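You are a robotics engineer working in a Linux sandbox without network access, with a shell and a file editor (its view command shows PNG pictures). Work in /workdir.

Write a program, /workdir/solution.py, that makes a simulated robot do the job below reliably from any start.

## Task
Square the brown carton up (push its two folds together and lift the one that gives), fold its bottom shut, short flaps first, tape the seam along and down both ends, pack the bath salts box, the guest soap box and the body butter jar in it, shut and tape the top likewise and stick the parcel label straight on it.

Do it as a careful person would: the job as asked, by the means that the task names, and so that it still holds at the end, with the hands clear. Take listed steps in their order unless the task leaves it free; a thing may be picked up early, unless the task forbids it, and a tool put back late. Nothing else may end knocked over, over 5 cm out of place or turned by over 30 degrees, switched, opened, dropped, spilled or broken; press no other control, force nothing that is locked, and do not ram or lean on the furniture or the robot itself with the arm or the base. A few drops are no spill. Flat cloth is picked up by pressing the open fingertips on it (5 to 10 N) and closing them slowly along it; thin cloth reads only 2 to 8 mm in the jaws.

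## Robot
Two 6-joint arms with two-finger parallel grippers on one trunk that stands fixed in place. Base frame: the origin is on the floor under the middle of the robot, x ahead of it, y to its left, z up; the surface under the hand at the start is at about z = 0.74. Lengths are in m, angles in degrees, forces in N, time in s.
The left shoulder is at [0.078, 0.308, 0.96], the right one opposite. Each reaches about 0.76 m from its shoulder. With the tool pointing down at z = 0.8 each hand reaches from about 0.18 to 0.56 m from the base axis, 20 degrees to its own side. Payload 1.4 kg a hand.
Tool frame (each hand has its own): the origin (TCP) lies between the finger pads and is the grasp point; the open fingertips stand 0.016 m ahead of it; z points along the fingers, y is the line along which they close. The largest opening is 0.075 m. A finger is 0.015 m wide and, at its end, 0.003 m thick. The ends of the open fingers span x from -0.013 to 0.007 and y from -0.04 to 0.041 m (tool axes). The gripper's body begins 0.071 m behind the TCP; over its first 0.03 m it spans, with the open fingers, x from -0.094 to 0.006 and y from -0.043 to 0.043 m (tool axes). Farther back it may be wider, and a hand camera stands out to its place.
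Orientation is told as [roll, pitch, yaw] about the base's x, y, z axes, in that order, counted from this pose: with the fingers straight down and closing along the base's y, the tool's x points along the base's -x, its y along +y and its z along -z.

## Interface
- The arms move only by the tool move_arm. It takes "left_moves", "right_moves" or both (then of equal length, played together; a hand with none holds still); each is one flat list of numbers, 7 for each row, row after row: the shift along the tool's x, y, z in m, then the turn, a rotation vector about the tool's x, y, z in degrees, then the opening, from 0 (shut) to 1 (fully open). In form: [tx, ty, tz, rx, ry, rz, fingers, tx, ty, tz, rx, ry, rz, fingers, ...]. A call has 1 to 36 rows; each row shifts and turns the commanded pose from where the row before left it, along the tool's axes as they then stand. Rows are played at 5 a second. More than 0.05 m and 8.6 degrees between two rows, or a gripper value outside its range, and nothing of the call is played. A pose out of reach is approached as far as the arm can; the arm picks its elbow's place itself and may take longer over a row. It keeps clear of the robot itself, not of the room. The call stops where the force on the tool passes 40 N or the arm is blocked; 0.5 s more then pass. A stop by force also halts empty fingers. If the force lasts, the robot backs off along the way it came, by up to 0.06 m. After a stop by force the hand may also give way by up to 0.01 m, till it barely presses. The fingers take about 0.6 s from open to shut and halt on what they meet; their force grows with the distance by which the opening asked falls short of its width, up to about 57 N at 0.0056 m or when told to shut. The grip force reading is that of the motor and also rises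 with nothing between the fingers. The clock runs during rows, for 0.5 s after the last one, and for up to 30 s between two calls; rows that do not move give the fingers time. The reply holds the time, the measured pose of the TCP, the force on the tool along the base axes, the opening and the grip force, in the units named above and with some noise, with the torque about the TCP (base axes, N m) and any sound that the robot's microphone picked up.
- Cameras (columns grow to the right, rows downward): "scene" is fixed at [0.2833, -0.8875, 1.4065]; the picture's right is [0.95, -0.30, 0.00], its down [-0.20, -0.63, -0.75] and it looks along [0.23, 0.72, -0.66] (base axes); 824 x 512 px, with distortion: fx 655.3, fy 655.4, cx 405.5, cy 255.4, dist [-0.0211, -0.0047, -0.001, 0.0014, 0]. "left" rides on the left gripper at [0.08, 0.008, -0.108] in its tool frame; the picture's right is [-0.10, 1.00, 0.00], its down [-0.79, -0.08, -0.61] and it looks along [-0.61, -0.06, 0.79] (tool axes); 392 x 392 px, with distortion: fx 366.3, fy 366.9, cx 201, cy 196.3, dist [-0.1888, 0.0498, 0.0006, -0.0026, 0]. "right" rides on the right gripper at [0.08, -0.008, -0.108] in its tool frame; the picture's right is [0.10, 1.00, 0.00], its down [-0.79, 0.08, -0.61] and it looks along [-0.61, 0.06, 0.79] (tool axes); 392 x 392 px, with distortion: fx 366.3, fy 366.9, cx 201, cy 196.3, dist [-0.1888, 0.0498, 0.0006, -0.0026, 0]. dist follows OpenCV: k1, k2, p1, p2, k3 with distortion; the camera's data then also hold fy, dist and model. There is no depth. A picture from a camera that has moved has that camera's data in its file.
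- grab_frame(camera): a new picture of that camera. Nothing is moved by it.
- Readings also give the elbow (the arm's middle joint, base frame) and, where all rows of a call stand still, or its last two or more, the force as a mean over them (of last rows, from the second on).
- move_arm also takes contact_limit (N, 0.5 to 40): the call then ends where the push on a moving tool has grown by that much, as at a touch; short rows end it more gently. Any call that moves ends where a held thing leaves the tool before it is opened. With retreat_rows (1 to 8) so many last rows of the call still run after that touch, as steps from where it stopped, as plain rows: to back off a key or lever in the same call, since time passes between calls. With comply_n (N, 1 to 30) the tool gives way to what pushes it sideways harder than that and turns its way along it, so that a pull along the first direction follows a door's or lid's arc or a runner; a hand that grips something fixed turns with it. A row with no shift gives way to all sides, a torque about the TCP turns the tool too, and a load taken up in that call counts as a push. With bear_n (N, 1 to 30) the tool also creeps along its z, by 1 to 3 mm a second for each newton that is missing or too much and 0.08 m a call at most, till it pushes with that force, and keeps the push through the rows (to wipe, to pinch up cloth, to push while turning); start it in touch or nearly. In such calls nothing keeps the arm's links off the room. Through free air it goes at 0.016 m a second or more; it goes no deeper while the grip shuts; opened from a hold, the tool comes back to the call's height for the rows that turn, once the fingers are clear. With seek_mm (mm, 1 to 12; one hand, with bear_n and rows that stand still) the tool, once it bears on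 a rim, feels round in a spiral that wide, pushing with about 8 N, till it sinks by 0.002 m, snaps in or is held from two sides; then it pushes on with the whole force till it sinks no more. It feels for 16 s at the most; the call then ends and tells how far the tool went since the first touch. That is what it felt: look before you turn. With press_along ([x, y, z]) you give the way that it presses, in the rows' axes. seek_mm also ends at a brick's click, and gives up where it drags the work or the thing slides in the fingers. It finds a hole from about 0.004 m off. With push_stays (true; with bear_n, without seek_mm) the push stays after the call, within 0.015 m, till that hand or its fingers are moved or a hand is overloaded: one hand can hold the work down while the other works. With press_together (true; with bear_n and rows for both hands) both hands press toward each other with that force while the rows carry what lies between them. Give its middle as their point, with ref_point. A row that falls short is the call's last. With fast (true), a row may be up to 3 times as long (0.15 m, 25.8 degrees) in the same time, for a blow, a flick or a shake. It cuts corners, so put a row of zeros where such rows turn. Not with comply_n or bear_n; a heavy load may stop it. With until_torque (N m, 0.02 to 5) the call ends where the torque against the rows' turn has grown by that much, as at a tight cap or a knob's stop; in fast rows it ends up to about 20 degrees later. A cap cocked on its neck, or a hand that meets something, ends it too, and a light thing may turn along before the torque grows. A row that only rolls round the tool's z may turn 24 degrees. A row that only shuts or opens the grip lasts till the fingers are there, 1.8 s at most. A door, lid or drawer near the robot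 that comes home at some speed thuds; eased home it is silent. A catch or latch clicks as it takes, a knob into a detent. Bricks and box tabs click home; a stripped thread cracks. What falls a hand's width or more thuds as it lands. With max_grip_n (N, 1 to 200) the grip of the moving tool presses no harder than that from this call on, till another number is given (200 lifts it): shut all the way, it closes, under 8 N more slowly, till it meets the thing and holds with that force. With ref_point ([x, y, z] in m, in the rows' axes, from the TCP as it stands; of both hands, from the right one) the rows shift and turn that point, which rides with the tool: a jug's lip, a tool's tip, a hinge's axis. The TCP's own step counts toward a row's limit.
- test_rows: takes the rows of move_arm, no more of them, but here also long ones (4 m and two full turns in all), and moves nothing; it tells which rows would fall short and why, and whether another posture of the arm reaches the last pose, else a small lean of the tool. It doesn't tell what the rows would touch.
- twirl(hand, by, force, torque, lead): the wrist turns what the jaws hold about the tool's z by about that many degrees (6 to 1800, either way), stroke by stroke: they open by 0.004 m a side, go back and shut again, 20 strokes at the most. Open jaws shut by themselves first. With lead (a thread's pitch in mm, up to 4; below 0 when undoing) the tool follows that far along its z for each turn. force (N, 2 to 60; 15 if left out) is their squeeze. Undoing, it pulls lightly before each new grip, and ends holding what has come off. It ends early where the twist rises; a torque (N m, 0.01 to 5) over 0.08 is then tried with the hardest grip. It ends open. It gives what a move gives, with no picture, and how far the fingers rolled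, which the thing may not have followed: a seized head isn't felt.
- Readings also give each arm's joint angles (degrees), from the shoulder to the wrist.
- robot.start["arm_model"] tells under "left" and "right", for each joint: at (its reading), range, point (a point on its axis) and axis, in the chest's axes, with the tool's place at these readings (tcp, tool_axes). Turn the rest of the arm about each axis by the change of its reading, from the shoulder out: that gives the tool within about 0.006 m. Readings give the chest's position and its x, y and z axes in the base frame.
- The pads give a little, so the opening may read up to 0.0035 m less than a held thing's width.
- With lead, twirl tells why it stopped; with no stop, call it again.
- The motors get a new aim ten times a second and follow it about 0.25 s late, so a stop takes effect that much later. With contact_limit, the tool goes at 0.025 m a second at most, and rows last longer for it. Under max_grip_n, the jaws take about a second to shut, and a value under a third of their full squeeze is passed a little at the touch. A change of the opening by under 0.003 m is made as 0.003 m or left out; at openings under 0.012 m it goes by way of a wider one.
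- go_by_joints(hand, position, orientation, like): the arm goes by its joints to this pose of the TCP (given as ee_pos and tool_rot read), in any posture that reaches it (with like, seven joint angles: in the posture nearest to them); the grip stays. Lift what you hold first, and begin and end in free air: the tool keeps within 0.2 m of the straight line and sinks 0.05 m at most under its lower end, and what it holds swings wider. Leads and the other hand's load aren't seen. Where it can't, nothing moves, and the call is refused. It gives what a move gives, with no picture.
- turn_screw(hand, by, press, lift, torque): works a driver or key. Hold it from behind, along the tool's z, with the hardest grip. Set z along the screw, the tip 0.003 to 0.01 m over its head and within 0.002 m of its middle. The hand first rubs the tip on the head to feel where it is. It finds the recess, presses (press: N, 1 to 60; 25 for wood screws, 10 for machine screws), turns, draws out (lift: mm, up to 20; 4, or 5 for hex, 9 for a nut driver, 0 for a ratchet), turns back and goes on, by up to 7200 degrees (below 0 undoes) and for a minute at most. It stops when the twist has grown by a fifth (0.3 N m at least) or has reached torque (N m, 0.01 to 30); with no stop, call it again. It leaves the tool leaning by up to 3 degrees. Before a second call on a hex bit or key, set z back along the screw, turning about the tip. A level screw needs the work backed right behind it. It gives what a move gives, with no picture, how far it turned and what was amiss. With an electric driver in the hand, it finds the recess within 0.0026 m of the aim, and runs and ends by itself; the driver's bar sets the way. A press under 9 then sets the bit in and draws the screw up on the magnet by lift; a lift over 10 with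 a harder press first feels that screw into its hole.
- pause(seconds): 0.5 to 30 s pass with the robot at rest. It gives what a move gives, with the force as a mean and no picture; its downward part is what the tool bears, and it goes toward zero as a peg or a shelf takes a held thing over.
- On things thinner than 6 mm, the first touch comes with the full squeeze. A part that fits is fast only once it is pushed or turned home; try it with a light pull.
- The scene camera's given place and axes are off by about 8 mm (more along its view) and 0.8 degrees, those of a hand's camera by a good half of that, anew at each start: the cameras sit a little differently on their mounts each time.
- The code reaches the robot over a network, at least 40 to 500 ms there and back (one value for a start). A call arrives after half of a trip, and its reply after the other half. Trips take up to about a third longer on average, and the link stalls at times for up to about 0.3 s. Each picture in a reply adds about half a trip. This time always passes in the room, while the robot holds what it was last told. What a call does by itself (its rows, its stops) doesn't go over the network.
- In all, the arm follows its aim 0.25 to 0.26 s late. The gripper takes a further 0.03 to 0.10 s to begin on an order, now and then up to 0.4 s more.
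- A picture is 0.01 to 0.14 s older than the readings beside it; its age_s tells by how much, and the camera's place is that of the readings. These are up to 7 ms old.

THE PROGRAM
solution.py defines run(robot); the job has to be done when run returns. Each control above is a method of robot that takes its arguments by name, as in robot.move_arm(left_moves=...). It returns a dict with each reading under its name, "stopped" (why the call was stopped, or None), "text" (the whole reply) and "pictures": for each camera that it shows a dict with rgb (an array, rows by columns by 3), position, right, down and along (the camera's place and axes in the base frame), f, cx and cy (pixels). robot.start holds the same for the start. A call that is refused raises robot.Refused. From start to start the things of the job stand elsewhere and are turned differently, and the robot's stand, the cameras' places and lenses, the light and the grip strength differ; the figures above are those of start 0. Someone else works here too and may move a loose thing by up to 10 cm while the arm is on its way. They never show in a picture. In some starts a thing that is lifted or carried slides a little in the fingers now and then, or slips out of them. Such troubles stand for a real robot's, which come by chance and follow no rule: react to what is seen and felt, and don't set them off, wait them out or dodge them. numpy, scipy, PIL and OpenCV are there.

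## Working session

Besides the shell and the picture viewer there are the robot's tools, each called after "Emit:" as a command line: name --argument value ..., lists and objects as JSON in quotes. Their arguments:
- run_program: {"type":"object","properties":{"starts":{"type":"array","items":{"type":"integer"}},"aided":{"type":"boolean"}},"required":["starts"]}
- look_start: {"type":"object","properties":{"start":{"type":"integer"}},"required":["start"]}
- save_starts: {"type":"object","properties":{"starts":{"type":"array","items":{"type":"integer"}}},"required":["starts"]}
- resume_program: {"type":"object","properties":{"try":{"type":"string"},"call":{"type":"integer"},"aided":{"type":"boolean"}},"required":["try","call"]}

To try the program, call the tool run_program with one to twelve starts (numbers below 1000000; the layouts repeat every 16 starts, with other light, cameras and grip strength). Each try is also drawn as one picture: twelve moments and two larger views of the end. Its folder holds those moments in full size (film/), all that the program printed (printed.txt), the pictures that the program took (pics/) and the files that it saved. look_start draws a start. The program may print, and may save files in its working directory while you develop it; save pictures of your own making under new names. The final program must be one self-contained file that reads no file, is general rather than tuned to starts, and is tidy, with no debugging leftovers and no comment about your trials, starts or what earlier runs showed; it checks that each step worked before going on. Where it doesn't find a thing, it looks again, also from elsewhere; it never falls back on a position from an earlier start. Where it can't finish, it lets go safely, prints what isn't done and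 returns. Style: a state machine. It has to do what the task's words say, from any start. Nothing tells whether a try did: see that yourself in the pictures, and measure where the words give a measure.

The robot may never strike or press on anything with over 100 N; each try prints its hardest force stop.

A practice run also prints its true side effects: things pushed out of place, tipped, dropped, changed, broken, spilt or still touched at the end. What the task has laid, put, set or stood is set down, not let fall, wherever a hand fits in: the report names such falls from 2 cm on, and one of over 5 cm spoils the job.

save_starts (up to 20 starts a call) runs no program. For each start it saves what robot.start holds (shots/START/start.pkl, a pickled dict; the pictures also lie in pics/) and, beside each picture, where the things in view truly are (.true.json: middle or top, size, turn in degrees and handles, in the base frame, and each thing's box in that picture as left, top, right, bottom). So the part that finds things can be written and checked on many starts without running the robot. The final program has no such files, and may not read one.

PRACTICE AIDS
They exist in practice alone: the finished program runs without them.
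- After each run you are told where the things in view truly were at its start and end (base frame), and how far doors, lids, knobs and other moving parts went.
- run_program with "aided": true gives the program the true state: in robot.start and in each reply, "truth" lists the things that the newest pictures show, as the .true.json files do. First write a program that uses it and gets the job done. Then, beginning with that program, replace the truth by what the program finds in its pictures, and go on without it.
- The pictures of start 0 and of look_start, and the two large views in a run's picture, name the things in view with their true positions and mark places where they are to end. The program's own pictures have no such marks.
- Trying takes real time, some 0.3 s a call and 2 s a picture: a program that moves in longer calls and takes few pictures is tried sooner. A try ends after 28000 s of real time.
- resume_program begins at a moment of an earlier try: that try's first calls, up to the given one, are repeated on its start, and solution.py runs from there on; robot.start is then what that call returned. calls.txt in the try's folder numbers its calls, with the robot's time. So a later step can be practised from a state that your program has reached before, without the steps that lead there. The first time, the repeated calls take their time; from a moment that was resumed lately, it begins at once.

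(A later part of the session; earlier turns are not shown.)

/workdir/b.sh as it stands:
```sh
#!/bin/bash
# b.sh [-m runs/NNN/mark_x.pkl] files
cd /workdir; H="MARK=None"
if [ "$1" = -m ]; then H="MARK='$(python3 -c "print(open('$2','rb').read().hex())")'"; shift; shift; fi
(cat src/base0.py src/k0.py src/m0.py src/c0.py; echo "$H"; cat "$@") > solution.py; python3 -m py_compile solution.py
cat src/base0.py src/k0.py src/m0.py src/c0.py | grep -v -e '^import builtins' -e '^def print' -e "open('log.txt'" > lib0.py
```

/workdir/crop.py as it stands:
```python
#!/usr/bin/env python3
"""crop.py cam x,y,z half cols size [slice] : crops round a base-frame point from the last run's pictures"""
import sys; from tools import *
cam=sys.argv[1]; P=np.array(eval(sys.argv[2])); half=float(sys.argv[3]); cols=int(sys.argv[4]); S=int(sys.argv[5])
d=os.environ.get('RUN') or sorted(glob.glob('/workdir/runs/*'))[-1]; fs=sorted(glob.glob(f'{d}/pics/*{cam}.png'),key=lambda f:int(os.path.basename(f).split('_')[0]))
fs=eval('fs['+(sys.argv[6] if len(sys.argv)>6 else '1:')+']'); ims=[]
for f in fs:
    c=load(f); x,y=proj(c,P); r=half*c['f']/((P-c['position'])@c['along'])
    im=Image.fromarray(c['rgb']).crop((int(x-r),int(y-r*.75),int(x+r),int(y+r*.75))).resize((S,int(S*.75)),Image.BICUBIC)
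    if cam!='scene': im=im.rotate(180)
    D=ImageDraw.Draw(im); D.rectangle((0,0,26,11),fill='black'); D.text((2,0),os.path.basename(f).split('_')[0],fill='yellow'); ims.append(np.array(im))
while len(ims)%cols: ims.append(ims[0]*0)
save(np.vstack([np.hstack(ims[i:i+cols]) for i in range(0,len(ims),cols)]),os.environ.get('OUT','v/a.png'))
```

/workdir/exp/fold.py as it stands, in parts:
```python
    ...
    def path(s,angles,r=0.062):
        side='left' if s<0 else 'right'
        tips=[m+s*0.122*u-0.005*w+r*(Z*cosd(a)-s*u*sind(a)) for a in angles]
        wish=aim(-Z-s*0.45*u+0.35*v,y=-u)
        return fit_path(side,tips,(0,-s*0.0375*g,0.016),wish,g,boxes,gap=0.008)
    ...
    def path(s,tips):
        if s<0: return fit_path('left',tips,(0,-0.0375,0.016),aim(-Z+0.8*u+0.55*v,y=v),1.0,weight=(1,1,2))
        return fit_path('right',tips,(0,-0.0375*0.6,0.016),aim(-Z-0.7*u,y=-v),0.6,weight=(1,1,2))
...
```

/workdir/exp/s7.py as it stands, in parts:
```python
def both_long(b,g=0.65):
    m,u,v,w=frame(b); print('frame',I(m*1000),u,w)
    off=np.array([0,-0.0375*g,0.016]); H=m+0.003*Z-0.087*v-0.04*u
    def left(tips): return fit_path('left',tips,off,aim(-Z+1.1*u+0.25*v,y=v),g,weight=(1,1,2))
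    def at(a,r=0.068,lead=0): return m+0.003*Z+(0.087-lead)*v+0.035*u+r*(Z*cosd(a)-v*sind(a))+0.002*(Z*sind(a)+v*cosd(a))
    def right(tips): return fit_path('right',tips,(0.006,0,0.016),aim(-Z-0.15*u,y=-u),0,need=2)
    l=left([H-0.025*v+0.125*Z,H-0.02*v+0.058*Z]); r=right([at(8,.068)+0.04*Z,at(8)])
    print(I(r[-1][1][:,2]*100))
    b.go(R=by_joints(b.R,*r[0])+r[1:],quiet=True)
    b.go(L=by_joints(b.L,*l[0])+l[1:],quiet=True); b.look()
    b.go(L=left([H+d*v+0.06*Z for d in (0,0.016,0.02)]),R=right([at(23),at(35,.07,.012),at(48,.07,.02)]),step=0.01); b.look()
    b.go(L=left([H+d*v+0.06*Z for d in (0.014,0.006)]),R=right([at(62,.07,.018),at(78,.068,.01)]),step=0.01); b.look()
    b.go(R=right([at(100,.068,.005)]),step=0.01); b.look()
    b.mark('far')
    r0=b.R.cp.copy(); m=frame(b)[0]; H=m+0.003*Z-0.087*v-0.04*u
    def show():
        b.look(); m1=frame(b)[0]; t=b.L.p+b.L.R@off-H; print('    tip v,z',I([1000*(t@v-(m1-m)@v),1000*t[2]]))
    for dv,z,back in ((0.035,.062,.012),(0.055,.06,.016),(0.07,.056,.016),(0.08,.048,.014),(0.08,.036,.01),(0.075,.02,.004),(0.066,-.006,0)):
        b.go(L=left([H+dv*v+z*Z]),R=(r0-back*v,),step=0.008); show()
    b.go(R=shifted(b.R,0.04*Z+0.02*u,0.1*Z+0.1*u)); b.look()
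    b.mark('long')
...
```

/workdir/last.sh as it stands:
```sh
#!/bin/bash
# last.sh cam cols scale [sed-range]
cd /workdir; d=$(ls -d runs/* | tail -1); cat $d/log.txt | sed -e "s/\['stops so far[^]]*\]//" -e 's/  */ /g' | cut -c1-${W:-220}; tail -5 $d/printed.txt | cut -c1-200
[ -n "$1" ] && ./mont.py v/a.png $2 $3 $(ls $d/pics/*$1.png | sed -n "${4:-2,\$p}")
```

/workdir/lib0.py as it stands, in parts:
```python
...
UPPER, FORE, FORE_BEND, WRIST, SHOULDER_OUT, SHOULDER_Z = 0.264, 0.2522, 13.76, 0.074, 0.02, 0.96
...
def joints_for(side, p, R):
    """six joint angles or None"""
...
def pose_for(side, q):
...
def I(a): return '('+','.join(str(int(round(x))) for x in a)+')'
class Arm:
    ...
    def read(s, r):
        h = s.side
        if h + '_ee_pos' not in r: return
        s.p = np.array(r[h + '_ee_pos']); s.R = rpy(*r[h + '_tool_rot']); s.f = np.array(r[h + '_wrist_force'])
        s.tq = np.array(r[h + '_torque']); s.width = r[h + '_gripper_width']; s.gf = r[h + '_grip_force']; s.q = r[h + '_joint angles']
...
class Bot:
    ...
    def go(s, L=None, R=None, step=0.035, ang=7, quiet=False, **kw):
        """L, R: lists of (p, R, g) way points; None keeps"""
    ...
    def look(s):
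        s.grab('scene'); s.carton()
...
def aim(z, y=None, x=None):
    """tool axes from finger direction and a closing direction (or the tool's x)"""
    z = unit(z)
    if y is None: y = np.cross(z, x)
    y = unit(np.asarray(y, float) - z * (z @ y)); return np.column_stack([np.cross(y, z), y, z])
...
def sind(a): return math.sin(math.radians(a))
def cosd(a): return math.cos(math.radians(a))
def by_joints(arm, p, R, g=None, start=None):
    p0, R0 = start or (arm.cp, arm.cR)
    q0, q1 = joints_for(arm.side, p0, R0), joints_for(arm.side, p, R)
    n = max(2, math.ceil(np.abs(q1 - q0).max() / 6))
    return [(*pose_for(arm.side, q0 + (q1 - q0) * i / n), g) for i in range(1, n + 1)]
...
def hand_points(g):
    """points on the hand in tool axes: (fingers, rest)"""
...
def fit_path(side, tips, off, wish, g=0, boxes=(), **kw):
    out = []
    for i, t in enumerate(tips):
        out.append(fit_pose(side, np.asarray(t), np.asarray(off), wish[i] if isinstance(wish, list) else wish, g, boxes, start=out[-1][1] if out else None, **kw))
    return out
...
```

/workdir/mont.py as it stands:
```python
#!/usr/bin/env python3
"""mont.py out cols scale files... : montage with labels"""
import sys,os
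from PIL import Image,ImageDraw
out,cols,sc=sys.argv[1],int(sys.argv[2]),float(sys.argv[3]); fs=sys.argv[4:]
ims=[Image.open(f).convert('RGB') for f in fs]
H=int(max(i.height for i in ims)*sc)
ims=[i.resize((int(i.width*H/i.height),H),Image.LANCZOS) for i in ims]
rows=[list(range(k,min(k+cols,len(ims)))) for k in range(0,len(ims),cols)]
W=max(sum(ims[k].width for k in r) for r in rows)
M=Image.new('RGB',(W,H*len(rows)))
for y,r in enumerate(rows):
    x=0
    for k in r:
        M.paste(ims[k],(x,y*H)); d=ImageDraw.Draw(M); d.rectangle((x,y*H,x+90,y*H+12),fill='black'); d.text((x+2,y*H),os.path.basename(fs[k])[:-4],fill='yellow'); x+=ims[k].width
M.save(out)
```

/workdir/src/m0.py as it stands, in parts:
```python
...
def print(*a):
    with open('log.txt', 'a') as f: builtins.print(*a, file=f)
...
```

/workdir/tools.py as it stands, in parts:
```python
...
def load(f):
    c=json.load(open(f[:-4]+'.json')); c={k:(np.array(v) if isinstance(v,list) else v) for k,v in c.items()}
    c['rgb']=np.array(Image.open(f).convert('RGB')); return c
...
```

```bash
cd /workdir; cat >> src/c0.py <<'E'
def chain(side, q):
    """shoulder, elbow, wrist pitch axis, wrist yaw axis"""
    s = 1 if side == 'left' else -1
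    q1, q2, q3, q4 = np.radians(q[:4]); az = -s * q1
    out = np.array([math.cos(az), math.sin(az), 0]); link = lambda a: out * math.sin(a) + Z * math.cos(a)
    a = np.array([0.06, 0.3 * s, SHOULDER_Z]) + SHOULDER_OUT * out; e = a + UPPER * link(q2); w = e + FORE * link(q2 + q3 - math.radians(FORE_BEND))
    return a, e, w, w + WRIST * link(q2 + q3 + q4)
def arm_balls(side, p, R, g):
    a, e, w, k = chain(side, joints_for(side, p, R))
    fin, rest, cam = hand_points(g)
    P = [np.linspace(e, w, 7), np.linspace(w, k, 3), p + fin @ R.T, p + rest @ R.T, p + cam @ R.T]
    names = sum([[n] * len(x) for n, x in zip(('fore', 'wrist', 'fin', 'body', 'cam'), P)], [])
    return np.vstack(P), np.concatenate([np.full(len(x), r) for x, r in zip(P, (0.035, 0.04, 0, 0, 0))]), names
def arm_gap(l, r):
    A, ra, na = arm_balls('left', *l); B, rb, nb = arm_balls('right', *r)
    D = np.linalg.norm(A[:, None] - B[None], axis=2) - ra[:, None] - rb[None]; i, j = np.unravel_index(D.argmin(), D.shape)
    return round(D.min() * 1000), na[i], nb[j]
E
./b.sh exp/fold.py; cat > /tmp/a.py <<'E'
import json,sys,pickle; sys.path.insert(0,'/workdir')
from lib0 import *
L=[json.loads(l) for l in open('runs/051_start5/lag.txt')]
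st=pickle.load(open('runs/051_start5/mark_88.pkl','rb'))
r=st['cmd']['right']; print(r)
for q in L[0][2]+[L[0][3]]:
    p,R=pose_for('left',q); print(I(p*1000),arm_gap((p,R,.65),r))
for run,n in (('047',95),('047',88)):
    st=pickle.load(open(f'runs/{run}_start5/mark_{n}.pkl','rb')); print(arm_gap(st['cmd']['left'],st['cmd']['right']))
import glob
for f in sorted(glob.glob('runs/04[6-8]*/mark_[0-9]*.pkl')):
    st=pickle.load(open(f,'rb')); print(f[5:8],st['n'],arm_gap(st['cmd']['left'],st['cmd']['right']),end='; ')
E
python3 /tmp/a.py
```

```text
(array([ 0.5244, -0.2891,  1.0141]), array([[-0.9512, -0.1029,  0.2908],
       [-0.0609,  0.9868,  0.1499],
       [-0.3024,  0.1249, -0.945 ]]), 0)
(424,-103,1054) (138, 'body', 'fore')
(409,-133,1057) (107, 'body', 'fore')
(390,-162,1061) (78, 'fin', 'fore')
(379,-176,1063) (65, 'fin', 'fore')
(369,-189,1064) (52, 'body', 'fore')
(357,-202,1066) (38, 'fin', 'fore')
(345,-215,1068) (27, 'fin', 'fore')
(347,-215,1034) (30, 'fin', 'fore')
(350,-215,1001) (40, 'body', 'fore')
(372,-188,1062) (54, 'body', 'fore')
(50, 'fin', 'fin')
(69, 'body', 'body')
046 79 (35, 'body', 'body'); 046 80 (35, 'body', 'body'); 046 81 (123, 'fin', 'body'); 046 82 (123, 'fin', 'body'); 046 83 (123, 'fin', 'body'); 046 84 (109, 'fin', 'body'); 046 85 (109, 'fin', 'body'); 046 86 (139, 'fin', 'body'); 046 87 (69, 'body', 'body'); 046 88 (69, 'body', 'body'); 046 89 (37, 'fin', 'body'); 046 90 (37, 'fin', 'body'); 046 91 (34, 'fin', 'fin'); 046 92 (34, 'fin', 'fin'); 046 93 (30, 'body', 'body'); 046 94 (30, 'body', 'body'); 046 95 (24, 'fin', 'body'); 046 96 (24, 'fin', 'body'); 046 97 (21, 'fin', 'body'); 046 98 (21, 'fin', 'body'); 046 99 (24, 'fin', 'body'); 047 100 (46, 'fin', 'fin'); 047 101 (46, 'fin', 'fin'); 047 102 (36, 'fin', 'body'); 047 103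 (36, 'fin', 'body'); 047 104 (134, 'body', 'body'); 047 88 (69, 'body', 'body'); 047 89 (69, 'body', 'body'); 047 90 (49, 'body', 'body'); 047 91 (49, 'body', 'body'); 047 92 (52, 'fin', 'fin'); 047 93 (52, 'fin', 'fin'); 047 94 (50, 'fin', 'fin'); 047 95 (50, 'fin', 'fin'); 047 96 (47, 'fin', 'body'); 047 97 (47, 'fin', 'body'); 047 98 (46, 'fin', 'fin'); 047 99 (46, 'fin', 'fin'); 048 100 (49, 'fin', 'body'); 048 101 (43, 'fin', 'fin'); 048 102 (43, 'fin', 'fin'); 048 103 (44, 'fin', 'fin'); 048 104 (44, 'fin', 'fin'); 048 105 (45, 'fin', 'body'); 048 106 (45, 'fin', 'body'); 048 107 (48, 'fin', 'fin'); 048 108 (48, 'fin', 'fin'); 048 109 (48, 'fin', 'fin'); 048 110 (48, 'fin', 'fin'); 048 111 (37, 'fin', 'fin'); 048 112 (37, 'fin', 'fin'); 048 113 (134, 'fin', 'fin'); 048 95 (50, 'fin', 'fin'); 048 96 (50, 'fin', 'fin'); 048 97 (51, 'fin', 'fin'); 048 98 (51, 'fin', 'fin'); 048 99 (49, 'fin', 'body'); 
```

```bash
cd /workdir; cat > /tmp/a.py <<'E'
import json,sys,pickle; sys.path.insert(0,'/workdir')
from lib0 import *
m=np.array([.441,-.261,.926]); u=np.array([.1045,-.9945,0]); v=np.cross(Z,u); g=.65
for uL,uR,lL,lR,yaw in ((-.04,.035,1.1,.15,0),(-.05,.055,1.1,.15,0),(-.05,.055,1.1,.45,0),(-.05,.055,1.6,.45,0),(-.04,.04,1.6,.7,0),(-.04,.04,1.3,.7,0),(-.03,.03,1.6,.9,0)):
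    off=np.array([0,-0.0375*g,0.016]); H=m+0.003*Z-0.087*v+uL*u
    def left(tips): return fit_path('left',tips,off,aim(-Z+lL*u+0.25*v,y=v),g,weight=(1,1,2))
    def at(a,r=0.068,lead=0): return m+0.003*Z+(0.087-lead)*v+uR*u+r*(Z*cosd(a)-v*sind(a))+0.002*(Z*sind(a)+v*cosd(a))
    def right(tips): return fit_path('right',tips,(0.006,0,0.016),aim(-Z-lR*u,y=-u),0,need=2)
    l=left([H-0.02*v+0.058*Z,H+0.02*v+0.06*Z,H+0.006*v+0.06*Z,H+0.07*v+0.056*Z,H+0.066*v]); r=right([at(8),at(48,.07,.02),at(100),at(100)-.016*v,at(100)])
    print(uL,uR,lL,lR,[arm_gap(a,b) for a,b in zip(l,r)],I(l[0][1][:,2]*100),I(r[0][1][:,2]*100),I(r[-1][1][:,2]*100))
E
python3 /tmp/a.py
```

```text
-0.04 0.035 1.1 0.15 [(40, 'body', 'fore'), (51, 'fin', 'body'), (45, 'body', 'fore'), (44, 'fin', 'body'), (49, 'fin', 'body')] (24,-71,-66) (29,15,-95) (-2,15,-99)
-0.05 0.055 1.1 0.15 [(54, 'body', 'fore'), (79, 'fin', 'body'), (60, 'body', 'fore'), (71, 'fin', 'body'), (77, 'fin', 'body')] (24,-71,-66) (30,14,-94) (-2,15,-99)
-0.05 0.055 1.1 0.45 [(73, 'body', 'fore'), (100, 'fin', 'body'), (83, 'body', 'fore'), (93, 'fin', 'body'), (102, 'fin', 'body')] (24,-71,-66) (31,38,-87) (1,40,-92)
-0.05 0.055 1.6 0.45 [(94, 'body', 'fore'), (109, 'fin', 'body'), (104, 'fin', 'fore'), (94, 'fin', 'body'), (106, 'fin', 'fin')] (22,-82,-53) (31,38,-87) (1,40,-92)
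-0.04 0.04 1.6 0.7 [(92, 'body', 'fore'), (88, 'fin', 'fin'), (97, 'fin', 'body'), (85, 'fin', 'body'), (82, 'fin', 'fin')] (22,-82,-53) (29,55,-79) (2,56,-83)
-0.04 0.04 1.3 0.7 [(80, 'body', 'fore'), (88, 'fin', 'fin'), (91, 'body', 'fore'), (84, 'fin', 'body'), (82, 'fin', 'fin')] (23,-76,-60) (29,55,-79) (2,56,-83)
-0.03 0.03 1.6 0.9 [(86, 'body', 'fore'), (70, 'fin', 'fin'), (87, 'fin', 'body'), (75, 'fin', 'body'), (63, 'fin', 'fin')] (22,-82,-53) (27,64,-72) (3,65,-76)
```

```bash
cd /workdir; python3 - <<'E'
s=open('exp/s7.py').read()
s=s.replace("-0.04*u","-0.035*u").replace("-Z+1.1*u+0.25*v","-Z+1.4*u+0.25*v").replace("aim(-Z-0.15*u,y=-u)","aim(-Z-0.75*u,y=-u)")
s=s.replace("l=left([H-0.025*v+0.125*Z,H-0.02*v+0.058*Z])","l=left([H-0.05*v+0.115*Z-0.08*u,H-0.025*v+0.115*Z-0.02*u,H-0.02*v+0.058*Z])")
s=s.replace("""    b.go(R=by_joints(b.R,*r[0])+r[1:],quiet=True)
    b.go(L=by_joints(b.L,*l[0])+l[1:],quiet=True); b.look()""","""    assert b.go(R=by_joints(b.R,*r[0])+r[1:],quiet=True)
    assert b.go(L=by_joints(b.L,*l[0])+l[1:],quiet=True); b.look()""")
open('exp/s7.py','w').write(s)
E
./b.sh -m runs/046_start5/mark_rest.pkl exp/fold.py exp/s7.py
```

```text
(no output)
```

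Emit:
resume_program --try "046_start5" --call 85 --aided true

```text
start 5: the program ran to its end; ended at 133 s after 26 calls; force stops 1, the hardest at 42 N; side effects: pc carton front bottom is still touched; picture: runs/052_start5/film.png
truly, at the start (base frame, m): brown carton middle [0.511, -0.173, 0.742], turned -94.0 degrees; bath salts box middle [0.54, 0.1, 0.763], turned -90.0 degrees; brown carton inside top [0.466, -0.17, 0.828], turned -94.0 degrees; guest soap box middle [0.445, 0.142, 0.759], turned -90.0 degrees; body butter jar middle [0.445, 0.045, 0.764], turned -90.0 degrees; parcel label middle [0.684, 0.07, 0.815], turned -90.0 degrees; brown carton left bottom flap middle [0.424, -0.132, 0.749], turned to 0.0 degrees (shut 90.0, open 0.0); brown carton front bottom flap middle [0.417, -0.166, 0.742], turned to 0.0 degrees (shut 90.0, open 0.0); brown carton back bottom flap middle [0.406, -0.336, 0.752], turned to 0.0 degrees (shut 90.0, open 0.0); brown carton left wall middle [0.513, -0.138, 0.749], turned to 2.0 degrees (shut 90.0, open 0.0); brown carton right bottom flap middle [0.408, -0.371, 0.745], turned to -0.0 degrees (shut 90.0, open 0.0); brown carton back wall middle [0.5, -0.342, 0.752], turned to 178.0 degrees (shut 90.0, open 0.0); brown carton right wall middle [0.497, -0.377, 0.745], turned to 2.0 degrees (shut 90.0, open 0.0); brown carton left top flap middle [0.603, -0.144, 0.749], turned to 0.0 degrees (shut 90.0, open 0.0); brown carton front top flap middle [0.605, -0.179, 0.742], turned to 0.0 degrees (shut 90.0, open 0.0); toiletries tray middle [0.49, 0.1, 0.745], turned -90.0 degrees
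truly, at the end (base frame, m): brown carton middle [0.381, -0.27, 0.874], turned -92.0 degrees; bath salts box middle [0.54, 0.1, 0.763], turned -90.0 degrees; brown carton inside top [0.467, -0.273, 0.92], turned -92.0 degrees; guest soap box middle [0.445, 0.142, 0.759], turned -90.0 degrees; body butter jar middle [0.446, 0.051, 0.764], turned -90.0 degrees; parcel label middle [0.684, 0.07, 0.815], turned -90.0 degrees; brown carton front bottom flap middle [0.381, -0.27, 0.968], turned to 1.2 degrees (shut 90.0, open 0.0); brown carton left bottom flap middle [0.472, -0.192, 0.923], turned to 88.7 degrees (shut 90.0, open 0.0); brown carton back bottom flap middle [0.52, -0.27, 0.953], turned to 51.1 degrees (shut 90.0, open 0.0); brown carton right bottom flap middle [0.463, -0.349, 0.925], turned to 86.0 degrees (shut 90.0, open 0.0); brown carton left wall middle [0.472, -0.148, 0.875], turned to 91.6 degrees (shut 90.0, open 0.0); brown carton right wall middle [0.464, -0.392, 0.875], turned to 91.6 degrees (shut 90.0, open 0.0); brown carton back wall middle [0.555, -0.271, 0.876], turned to 88.4 degrees (shut 90.0, open 0.0); brown carton front top flap middle [0.371, -0.269, 0.782], turned to -15.4 degrees (shut 90.0, open 0.0); brown carton left top flap middle [0.473, -0.149, 0.785], turned to 0.6 degrees (shut 90.0, open 0.0); brown carton back top flap middle [0.551, -0.271, 0.783], turned to 7.0 degrees (shut 90.0, open 0.0)
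truly, parts that move: brown carton left bottom flap turns from 90 (shut) to 0 (open) degrees: 0 at the start, 0 to 90 on the way, 88.7 at the end; brown carton front bottom flap turns from 90 (shut) to 0 (open) degrees: 0 at the start, -1.6 to 6.4 on the way, 1.2 at the end; brown carton back bottom flap turns from 90 (shut) to 0 (open) degrees: 0 at the start, 0 to 90.3 on the way, 51.1 at the end; brown carton left wall turns from 90 (shut) to 0 (open) degrees: 2 at the start, 2 to 92.2 on the way, 91.6 at the end; brown carton right bottom flap turns from 90 (shut) to 0 (open) degrees: -0 at the start, -0 to 90 on the way, 86 at the end; brown carton back wall turns from 90 (shut) to 0 (open) degrees: 178 at the start, 87.8 to 178 on the way, 88.4 at the end; brown carton right wall turns from 90 (shut) to 0 (open) degrees: 2 at the start, 2 to 92.2 on the way, 91.6 at the end; brown carton left top flap turns from 90 (shut) to 0 (open) degrees: 0 at the start, 0 to 0.7 on the way, 0.6 at the end
```

```bash
cd /workdir; ./last.sh; ./crop.py scene 0.44,-0.26,0.96 0.2 4 340 -12:
```

```text
 carton (356,-269,876) -84.0 90 bbf=24 bw=90 fbf=-1 ftf=1 lbf=84 ltf=1 lw=90 rbf=84 rw=90
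frame (441,-261,926) [ 0.1045 -0.9945 0. ] [0.9951 0.0993 0. ]
(28,59,-76)
 carton (356,-269,876) -84.0 90 bbf=24 bw=90 fbf=-1 ftf=1 lbf=84 ltf=1 lw=90 rbf=84 rw=90
#90 t119.5 L p(375,-217,1000) e(-16,-2,-1) eR(-1,4,-2) f(-10,9,-2) w49 R p(484,-301,994) e(19,2,3) eR(1,-5,-1) f(6,0,4) w0 
 carton (353,-268,876) -89.0 90 bbf=45 btf=-2 bw=89 fbf=6 ftf=1 lbf=88 ltf=1 lw=91 rbf=86 rw=91
#92 t121.1 L p(370,-218,997) e(-6,-2,-4) eR(0,2,-1) f(6,-8,3) w49 R p(468,-298,965) e(8,5,6) eR(2,-2,-1) f(-5,2,4) w0 
 carton (353,-268,876) -90.0 90 bbf=74 btf=-1 bw=88 fbf=3 ftf=1 lbf=89 ltf=1 lw=92 rbf=88 rw=92
#94 t122.4 R p(468,-298,945) e(3,5,12) eR(2,0,-2) f(-2,-2,13) w0 
 carton (353,-268,876) -90.0 90 bbf=90 btf=-1 bw=88 fbf=3 lbf=90 ltf=1 lw=92 rbf=90 rw=92
MARK far 95
#96 t124.0 L p(376,-217,994) e(-27,1,-9) eR(1,6,-3) f(-15,11,-2) w49 R p(463,-297,944) e(10,7,11) eR(3,-2,-2) f(9,-7,19) w0 
 carton (351,-267,876) -90.0 90 bbf=90 btf=-2 bw=88 fbf=6 ftf=1 lbf=90 ltf=1 lw=92 rbf=90 rw=92
 tip v,z (9,55)
#98 t125.2 L p(380,-217,992) e(-43,-1,-9) eR(1,9,-5) f(-19,12,-2) w50 R p(462,-297,944) e(13,7,11) eR(3,-3,-2) f(15,-6,20) w0 
 carton (351,-267,876) -90.0 90 bbf=90 btf=-2 bw=88 fbf=6 ftf=1 lbf=90 ltf=1 lw=92 rbf=90 rw=92
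 tip v,z (12,54)
#100 t126.3 L p(386,-216,990) e(-51,-2,-7) eR(0,11,-6) f(-21,10,2) w50 R p(464,-298,943) e(15,7,10) eR(3,-3,-2) f(15,-5,20) w0 
 carton (355,-266,876) -91.0 90 bbf=90 btf=-1 bw=88 fbf=6 ftf=1 lbf=90 ltf=1 lw=92 rbf=90 rw=92
 tip v,z (13,53)
#102 t127.4 L p(394,-217,988) e(-54,-3,-1) eR(0,12,-7) f(-20,10,6) w50 R p(469,-300,943) e(18,4,10) eR(2,-4,-3) f(9,-2,18) w0 
 carton (361,-266,876) -93.0 90 bbf=90 btf=1 bw=88 fbf=6 ftf=-2 lbf=90 ltf=1 lw=92 rbf=90 rw=92
 tip v,z (15,52)
#104 t128.5 L p(395,-220,981) e(-52,-6,4) eR(-2,11,-8) f(-7,-3,18) w50 R p(472,-300,943) e(18,4,10) eR(2,-4,-3) f(8,-3,20) w0 
 carton (365,-266,876) -93.0 90 bbf=90 btf=4 bw=88 fbf=6 ftf=-4 lbf=90 ltf=1 lw=92 rbf=90 rw=92
 tip v,z (12,45)
#106 t129.8 L p(396,-222,981) e(-46,-8,20) eR(-3,9,-8) f(-8,6,26) w50 R p(477,-300,944) e(17,3,11) eR(2,-4,-3) f(4,-3,17) w0 
 carton (369,-267,876) -93.0 90 bbf=90 btf=6 bw=88 fbf=4 ftf=-7 lbf=90 ltf=1 lw=92 rbf=90 rw=92
 tip v,z (9,45)
#108 t131.6 L p(399,-227,987) e(-34,-12,52) eR(-7,5,-9) f(-6,8,12) w49 R p(490,-300,944) e(25,3,11) eR(2,-7,-2) f(3,-3,6) w0 stopped in row 4 (left hand): the force on the tool passed its limit at 42 N (the readings are 
 carton (384,-268,873) -93.0 89 bbf=90 btf=14 bw=88 fbf=-2 ftf=-18 lbf=90 ltf=1 lw=92 rbf=90 rw=92
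 tip v,z (-3,50)
#110 t133.3 R p(496,-400,1038) e(0,-2,-5) eR(-1,1,0) f(1,0,-2) w0 
 carton (381,-270,874) -92.0 89 bbf=51 btf=7 bw=88 fbf=1 ftf=-15 lbf=89 ltf=1 lw=92 rbf=86 rw=92
MARK long 111
```

View /workdir/v/a.png

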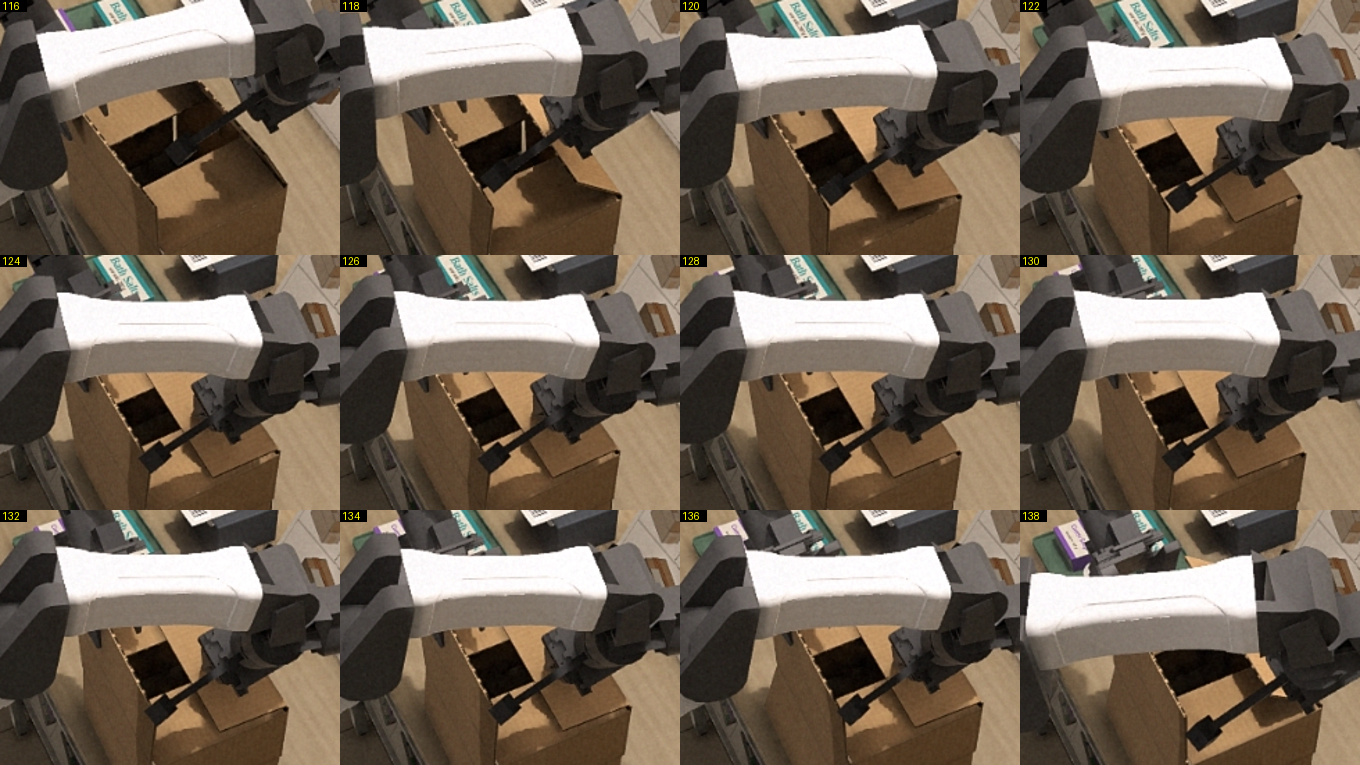

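```bash
cd /workdir; ./crop.py scene 0.38,-0.32,1.0 0.1 3 450 -9:-3:2; python3 - <<'E'
import pickle,sys
from lib0 import *
st=pickle.load(open('runs/052_start5/mark_99.pkl','rb'))
p,R,g=st['cmd']['right']; print(p,R); fin,rest,cam=hand_points(0); print(p+cam@R.T)
for n in ('brown carton front bottom flap',): print(st['truth'][n])
E
```

```text
[ 0.4488 -0.3045  0.933 ] [[-0.9964 -0.0847  0.0079]
 [-0.064   0.8076  0.5863]
 [-0.056   0.5836 -0.8101]]
[[ 0.3397 -0.3988  1.0167]
 [ 0.3367 -0.3697  1.0378]
 [ 0.3736 -0.3966  1.0186]
 [ 0.3706 -0.3675  1.0397]
 [ 0.3568 -0.3877  1.0039]
 [ 0.3538 -0.3586  1.0249]
 [ 0.3565 -0.4076  1.0315]
 [ 0.3535 -0.3786  1.0525]
 [ 0.4379 -0.3755  1.0296]
 [ 0.4179 -0.3768  1.0285]
 [ 0.393  -0.3784  1.0271]]
{'name': 'brown carton front bottom flap', 'centre': [0.356, -0.267, 0.97], 'handles': [[0.359, -0.228, 1.005]], 'moves': 'turns', 'axis': [0.0, 1.0, 0.0], 'pivot': [0.351, -0.267, 0.927], 'now': 6.0, 'shut_open': [90.0, 0.0]}
```

View /workdir/v/a.png

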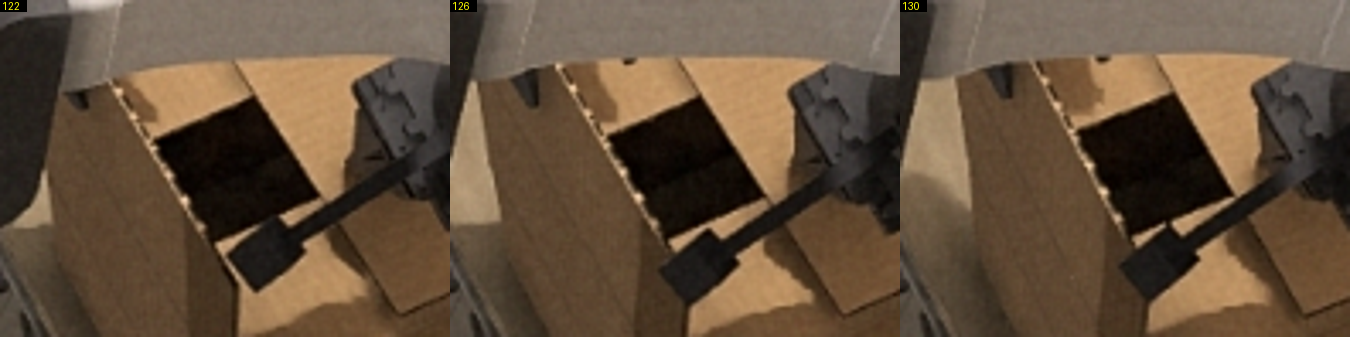

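```bash
cd /workdir; cat > /tmp/a.py <<'E'
import json,sys,pickle; sys.path.insert(0,'/workdir')
from lib0 import *
m=np.array([.441,-.261,.926]); u=np.array([.1045,-.9945,0]); v=np.cross(Z,u); g=.65
def sweep(p,R):
    out=[]
    for P in hand_points(0):
        P=p+P@R.T-(m-0.087*v); a=np.maximum(np.abs(P@u)-0.122,0); d=np.hypot(P@v,P[:,2])-0.087
        out.append(round(1000*np.where(a>0,np.hypot(a,np.maximum(d,0)),d).min()))
    return out
for uR,lR,lv,yaw,r0 in ((.035,.75,0,0,.068),(.035,.75,0,45,.068),(.035,.75,0,90,.068),(.035,.75,0,90,.06),(.035,.75,.2,90,.06),(.035,.75,.2,45,.06),(.035,.5,.2,45,.06),(.035,.5,.2,90,.06),(.035,.5,.3,0,.06),(.035,.3,.3,0,.06)):
    uL=-.035;lL=1.4
    off=np.array([0,-0.0375*g,0.016]); H=m+0.003*Z-0.087*v+uL*u
    def left(tips): return fit_path('left',tips,off,aim(-Z+lL*u+0.25*v,y=v),g,weight=(1,1,2))
    def at(a,r=r0,lead=0): return m+0.003*Z+(0.087-lead)*v+uR*u+r*(Z*cosd(a)-v*sind(a))+0.002*(Z*sind(a)+v*cosd(a))
    def right(tips): return fit_path('right',tips,(0.0,0,0.016),aim(-Z-lR*u-lv*v,x=-v*cosd(yaw)+u*sind(yaw)),0,need=2)
    l=left([H-0.02*v+0.058*Z,H+0.02*v+0.06*Z,H+0.006*v+0.06*Z,H+0.07*v+0.056*Z,H+0.066*v]); r=right([at(8),at(48,.07,.02),at(100),at(100)-.016*v,at(100)])
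    print(uR,lR,lv,yaw,r0,[arm_gap(a,b)[0] for a,b in zip(l,r)],I(r[0][1][:,2]*100),I(r[-1][1][:,2]*100),sweep(r[-1][0]+.01*Z,r[-1][1]),sweep(*r[1][:2]))
st=pickle.load(open('runs/048_start5/mark_101.pkl','rb')); p,R,g=st['cmd']['right']; print(p,R,g,st['truth']['brown carton front bottom flap'])
E
python3 /tmp/a.py
```

```text
0.035 0.75 0 0 0.068 [80, 76, 88, 77, 72] (27,58,-77) (1,59,-81) [13, 16, 0] [22, 33, 40]
0.035 0.75 0 45 0.068 [76, 77, 84, 51, 62] (24,58,-78) (-1,59,-81) [10, 21, 19] [22, 52, 29]
0.035 0.75 0 90 0.068 [80, 52, 49, 46, 47] (17,58,-80) (-6,60,-80) [8, -1, 58] [24, 28, 66]
0.035 0.75 0 90 0.06 [82, 51, 49, 45, 50] (16,58,-80) (-6,60,-80) [16, 6, 65] [24, 29, 67]
0.035 0.75 0.2 90 0.06 [81, 43, 44, 39, 42] (16,56,-81) (-5,55,-83) [16, 9, 59] [24, 33, 63]
0.035 0.75 0.2 45 0.06 [73, 77, 79, 50, 64] (23,56,-79) (-1,55,-83) [18, 28, 13] [22, 54, 33]
0.035 0.5 0.2 45 0.06 [62, 61, 65, 29, 46] (22,42,-88) (-3,41,-91) [19, 30, 16] [22, 55, 49]
0.035 0.5 0.2 90 0.06 [71, 35, 30, 23, 31] (15,41,-90) (-9,41,-91) [20, 17, 60] [24, 41, 73]
0.035 0.5 0.3 0 0.06 [65, 73, 71, 62, 71] (25,41,-88) (-1,39,-92) [22, 34, 22] [22, 48, 58]
0.035 0.3 0.3 0 0.06 [55, 60, 58, 51, 64] (25,26,-93) (-2,24,-97) [22, 41, 34] [22, 57, 68]
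[ 0.4224 -0.305   0.9289] [[ 0.0821 -0.9954 -0.05  ]
 [-0.78   -0.0954  0.6184]
 [-0.6203 -0.0118 -0.7843]] 0.5 {'name': 'brown carton front bottom flap', 'centre': [0.372, -0.261, 0.969], 'handles': [[0.38, -0.222, 1.003]], 'moves': 'turns', 'axis': [0.02, 1.0, 0.0], 'pivot': [0.363, -0.261, 0.927], 'now': 11.7, 'shut_open': [90.0, 0.0]}
```

```bash
cd /workdir; python3 - <<'E'
s=open('exp/s7.py').read()
s=s.replace("fit_path('right',tips,(0.006,0,0.016),aim(-Z-0.75*u,y=-u),0,need=2)","fit_path('right',tips,(0.004,0,0.016),aim(-Z-0.5*u-0.3*v,x=-v+0.2*u),0,need=2)")
s=s.replace("+0.035*u+r*","+0.04*u+r*").replace("at(78,.068,.01)","at(78,.064,.01)").replace("at(100,.068,.005)","at(102,.06,.002)").replace("at(62,.07,","at(62,.066,").replace("at(48,.07,","at(48,.068,")
s=s.replace("step=0.008); show()","step=0.008); show(); print('    ',b.R.tq,b.L.tq)")
open('exp/s7.py','w').write(s)
E
./b.sh -m runs/046_start5/mark_rest.pkl exp/fold.py exp/s7.py
```

```text
(no output)
```

Emit:
resume_program --try "046_start5" --call 85 --aided true

```text
start 5: the program ran to its end; ended at 131 s after 26 calls; force stops 0; side effects: pc carton front bottom is still touched; picture: runs/053_start5/film.png
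truly, at the start (base frame, m): brown carton middle [0.511, -0.173, 0.742], turned -94.0 degrees; bath salts box middle [0.54, 0.1, 0.763], turned -90.0 degrees; brown carton inside top [0.466, -0.17, 0.828], turned -94.0 degrees; guest soap box middle [0.445, 0.142, 0.759], turned -90.0 degrees; body butter jar middle [0.445, 0.045, 0.764], turned -90.0 degrees; parcel label middle [0.684, 0.07, 0.815], turned -90.0 degrees; brown carton left bottom flap middle [0.424, -0.132, 0.749], turned to 0.0 degrees (shut 90.0, open 0.0); brown carton front bottom flap middle [0.417, -0.166, 0.742], turned to 0.0 degrees (shut 90.0, open 0.0); brown carton back bottom flap middle [0.406, -0.336, 0.752], turned to 0.0 degrees (shut 90.0, open 0.0); brown carton left wall middle [0.513, -0.138, 0.749], turned to 2.0 degrees (shut 90.0, open 0.0); brown carton right bottom flap middle [0.408, -0.371, 0.745], turned to -0.0 degrees (shut 90.0, open 0.0); brown carton back wall middle [0.5, -0.342, 0.752], turned to 178.0 degrees (shut 90.0, open 0.0); brown carton right wall middle [0.497, -0.377, 0.745], turned to 2.0 degrees (shut 90.0, open 0.0); brown carton left top flap middle [0.603, -0.144, 0.749], turned to 0.0 degrees (shut 90.0, open 0.0); brown carton front top flap middle [0.605, -0.179, 0.742], turned to 0.0 degrees (shut 90.0, open 0.0); toiletries tray middle [0.49, 0.1, 0.745], turned -90.0 degrees
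truly, at the end (base frame, m): brown carton middle [0.389, -0.284, 0.875], turned -91.0 degrees; bath salts box middle [0.54, 0.1, 0.763], turned -90.0 degrees; brown carton inside top [0.476, -0.285, 0.918], turned -91.0 degrees; guest soap box middle [0.445, 0.142, 0.759], turned -90.0 degrees; parcel label middle [0.684, 0.07, 0.815], turned -90.0 degrees; brown carton front bottom flap middle [0.417, -0.284, 0.958], turned to 39.7 degrees (shut 90.0, open 0.0); brown carton left bottom flap middle [0.478, -0.203, 0.921], turned to 88.9 degrees (shut 90.0, open 0.0); brown carton back bottom flap middle [0.529, -0.279, 0.95], turned to 52.8 degrees (shut 90.0, open 0.0); brown carton right bottom flap middle [0.474, -0.361, 0.922], turned to 88.6 degrees (shut 90.0, open 0.0); brown carton left wall middle [0.477, -0.16, 0.874], turned to 92.0 degrees (shut 90.0, open 0.0); brown carton right wall middle [0.474, -0.404, 0.874], turned to 92.0 degrees (shut 90.0, open 0.0); brown carton back wall middle [0.562, -0.28, 0.872], turned to 88.0 degrees (shut 90.0, open 0.0); brown carton front top flap middle [0.379, -0.284, 0.782], turned to -11.1 degrees (shut 90.0, open 0.0); brown carton left top flap middle [0.475, -0.161, 0.784], turned to 0.9 degrees (shut 90.0, open 0.0); brown carton back top flap middle [0.548, -0.279, 0.781], turned to 17.9 degrees (shut 90.0, open 0.0); brown carton right top flap middle [0.473, -0.404, 0.784], turned to -0.4 degrees (shut 90.0, open 0.0)
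truly, parts that move: brown carton left bottom flap turns from 90 (shut) to 0 (open) degrees: 0 at the start, 0 to 90 on the way, 88.9 at the end; brown carton front bottom flap turns from 90 (shut) to 0 (open) degrees: 0 at the start, -1.4 to 41.1 on the way, 39.7 at the end; brown carton back bottom flap turns from 90 (shut) to 0 (open) degrees: 0 at the start, 0 to 90.3 on the way, 52.8 at the end; brown carton left wall turns from 90 (shut) to 0 (open) degrees: 2 at the start, 2 to 92.1 on the way, 92 at the end; brown carton right bottom flap turns from 90 (shut) to 0 (open) degrees: -0 at the start, -0 to 90 on the way, 88.6 at the end; brown carton back wall turns from 90 (shut) to 0 (open) degrees: 178 at the start, 87.9 to 178 on the way, 88 at the end; brown carton right wall turns from 90 (shut) to 0 (open) degrees: 2 at the start, 2 to 92.1 on the way, 92 at the end; brown carton left top flap turns from 90 (shut) to 0 (open) degrees: 0 at the start, 0 to 1 on the way, 0.9 at the end
```

```bash
cd /workdir; ./last.sh; ./crop.py scene 0.44,-0.26,0.96 0.2 4 340 -8:
```

```text
 carton (356,-269,876) -84.0 90 bbf=24 bw=90 fbf=-1 ftf=1 lbf=84 ltf=1 lw=90 rbf=84 rw=90
frame (441,-261,926) [ 0.1045 -0.9945 0. ] [0.9951 0.0993 0. ]
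(28,43,-86)
 carton (356,-269,876) -84.0 90 bbf=24 bw=90 fbf=-1 ftf=1 lbf=84 ltf=1 lw=90 rbf=84 rw=90
#90 t117.2 L p(376,-216,1000) e(-14,-2,-1) eR(0,3,-2) f(-9,9,-2) w49 R p(487,-302,994) e(23,2,3) eR(1,-5,0) f(-2,2,1) w0 
 carton (352,-267,876) -94.0 90 bbf=40 btf=-2 bw=90 fbf=6 ftf=2 lbf=87 ltf=1 lw=90 rbf=86 rw=90
#92 t118.6 L p(370,-218,997) e(-6,-2,-4) eR(0,2,-1) f(6,-9,2) w49 R p(476,-302,964) e(13,2,4) eR(1,-3,-1) f(-6,1,2) w0 
 carton (351,-267,876) -94.0 90 bbf=70 btf=-1 bw=89 fbf=3 ftf=2 lbf=89 ltf=1 lw=91 rbf=88 rw=91
#94 t119.9 R p(476,-301,944) e(2,2,10) eR(1,-1,-1) f(-3,-4,17) w0 
 carton (352,-267,876) -94.0 90 bbf=90 btf=-1 bw=89 fbf=3 ftf=2 lbf=90 ltf=1 lw=91 rbf=90 rw=91
MARK far 95
#96 t121.4 L p(382,-219,995) e(-20,5,-8) eR(2,5,-2) f(-13,13,0) w49 R p(475,-302,943) e(12,2,9) eR(1,-4,-1) f(6,-4,19) w0 
 carton (355,-268,876) -94.0 90 bbf=90 btf=1 bw=89 fbf=8 lbf=90 ltf=1 lw=91 rbf=90 rw=91
 tip v,z (12,55)
 [-0.13 -0.05 -0.03] [ 0.02 0.05 -0.1 ]
#98 t122.6 L p(395,-220,993) e(-27,3,-8) eR(1,6,-3) f(-14,12,-3) w49 R p(482,-302,942) e(24,2,8) eR(1,-6,-1) f(8,-4,18) w0 
 carton (364,-269,876) -94.0 90 bbf=90 btf=7 bw=89 fbf=11 ftf=-3 lbf=90 ltf=1 lw=91 rbf=90 rw=91
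 tip v,z (15,54)
 [-0.15 -0.14 -0.03] [-0.04 0.06 -0.06]
#100 t123.7 L p(406,-222,992) e(-31,-1,-5) eR(0,7,-3) f(-15,10,0) w50 R p(490,-303,941) e(32,1,7) eR(1,-9,-1) f(7,-2,16) w0 
 carton (372,-271,876) -94.0 91 bbf=90 btf=12 bw=89 fbf=12 ftf=-3 lbf=90 ltf=1 lw=91 rbf=90 rw=91
 tip v,z (18,54)
 [-0.13 -0.16 -0.05] [ 0.05 0.09 -0.05]
#102 t124.8 L p(412,-222,990) e(-34,-2,1) eR(0,7,-4) f(-15,9,6) w50 R p(496,-303,941) e(35,1,7) eR(1,-9,-1) f(5,-3,14) w0 
 carton (377,-272,876) -94.0 91 bbf=90 btf=15 bw=88 fbf=13 ftf=-5 lbf=90 ltf=1 lw=92 rbf=90 rw=92
 tip v,z (19,52)
 [-0.07 -0.11 -0.05] [ 0.69 0.21 -0.19]
#104 t125.9 L p(417,-224,988) e(-30,-4,12) eR(-2,6,-5) f(-6,1,21) w51 R p(501,-304,940) e(36,0,6) eR(0,-10,0) f(1,-1,12) w0 
 carton (381,-272,876) -94.0 91 bbf=90 btf=18 bw=88 fbf=13 ftf=-8 lbf=90 ltf=1 lw=92 rbf=90 rw=92
 tip v,z (19,50)
 [-0.08 -0.26 -0.03] [ 1.76 0.61 -0.47]
#106 t127.2 L p(416,-225,985) e(-26,-5,24) eR(-3,4,-5) f(-7,9,27) w51 R p(501,-304,940) e(31,0,6) eR(0,-8,0) f(0,-3,13) w0 
 carton (382,-272,875) -94.0 91 bbf=90 btf=18 bw=88 fbf=14 ftf=-8 lbf=90 ltf=1 lw=92 rbf=90 rw=92
 tip v,z (17,47)
 [-0.08 -0.27 0.02] [ 2.13 0.83 -0.76]
#108 t129.2 L p(423,-242,974) e(-9,-21,40) eR(-8,-1,-4) f(-3,5,16) w59 R p(505,-305,940) e(31,-2,6) eR(0,-8,0) f(2,-3,14) w0 
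 carton (385,-281,874) -92.0 91 bbf=90 btf=18 bw=88 fbf=41 ftf=-13 lbf=90 ltf=1 lw=92 rbf=90 rw=92
 tip v,z (22,36)
 [-0.07 -0.23 0.01] [ 0.18 0.54 -0.41]
#110 t130.8 R p(482,-400,1031) e(2,0,-3) eR(0,0,-1) f(1,-1,-2) w0 
 carton (389,-284,875) -91.0 91 bbf=53 btf=18 bw=88 fbf=40 ftf=-11 lbf=89 ltf=1 lw=92 rbf=89 rw=92
MARK long 111
```

View /workdir/v/a.png

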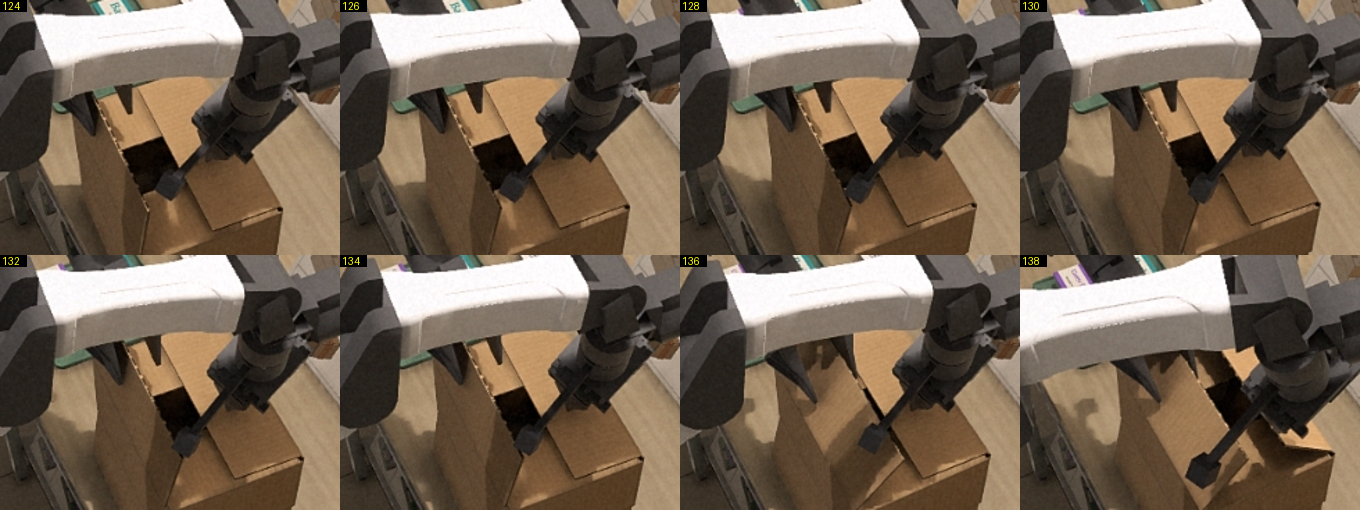

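```bash
cd /workdir
python3 - <<'E'
s=open('exp/s7.py').read()
s=s.replace("H-0.02*v+0.058*Z","H-0.02*v+0.07*Z").replace("H+d*v+0.06*Z","H+d*v+0.071*Z")
s=s.replace("((0.035,.062,.012),(0.055,.06,.016),(0.07,.056,.016),(0.08,.048,.014),(0.08,.036,.01),(0.075,.02,.004),(0.066,-.006,0))","((0.035,.073,.022),(0.053,.07,.036),(0.064,.062,.04),(0.072,.048,.028),(0.076,.028,.012),(0.072,.01,.004),(0.066,-.008,0))")
open('exp/s7.py','w').write(s)
E
./b.sh -m runs/046_start5/mark_rest.pkl exp/fold.py exp/s7.py
```

```text
(no output)
```

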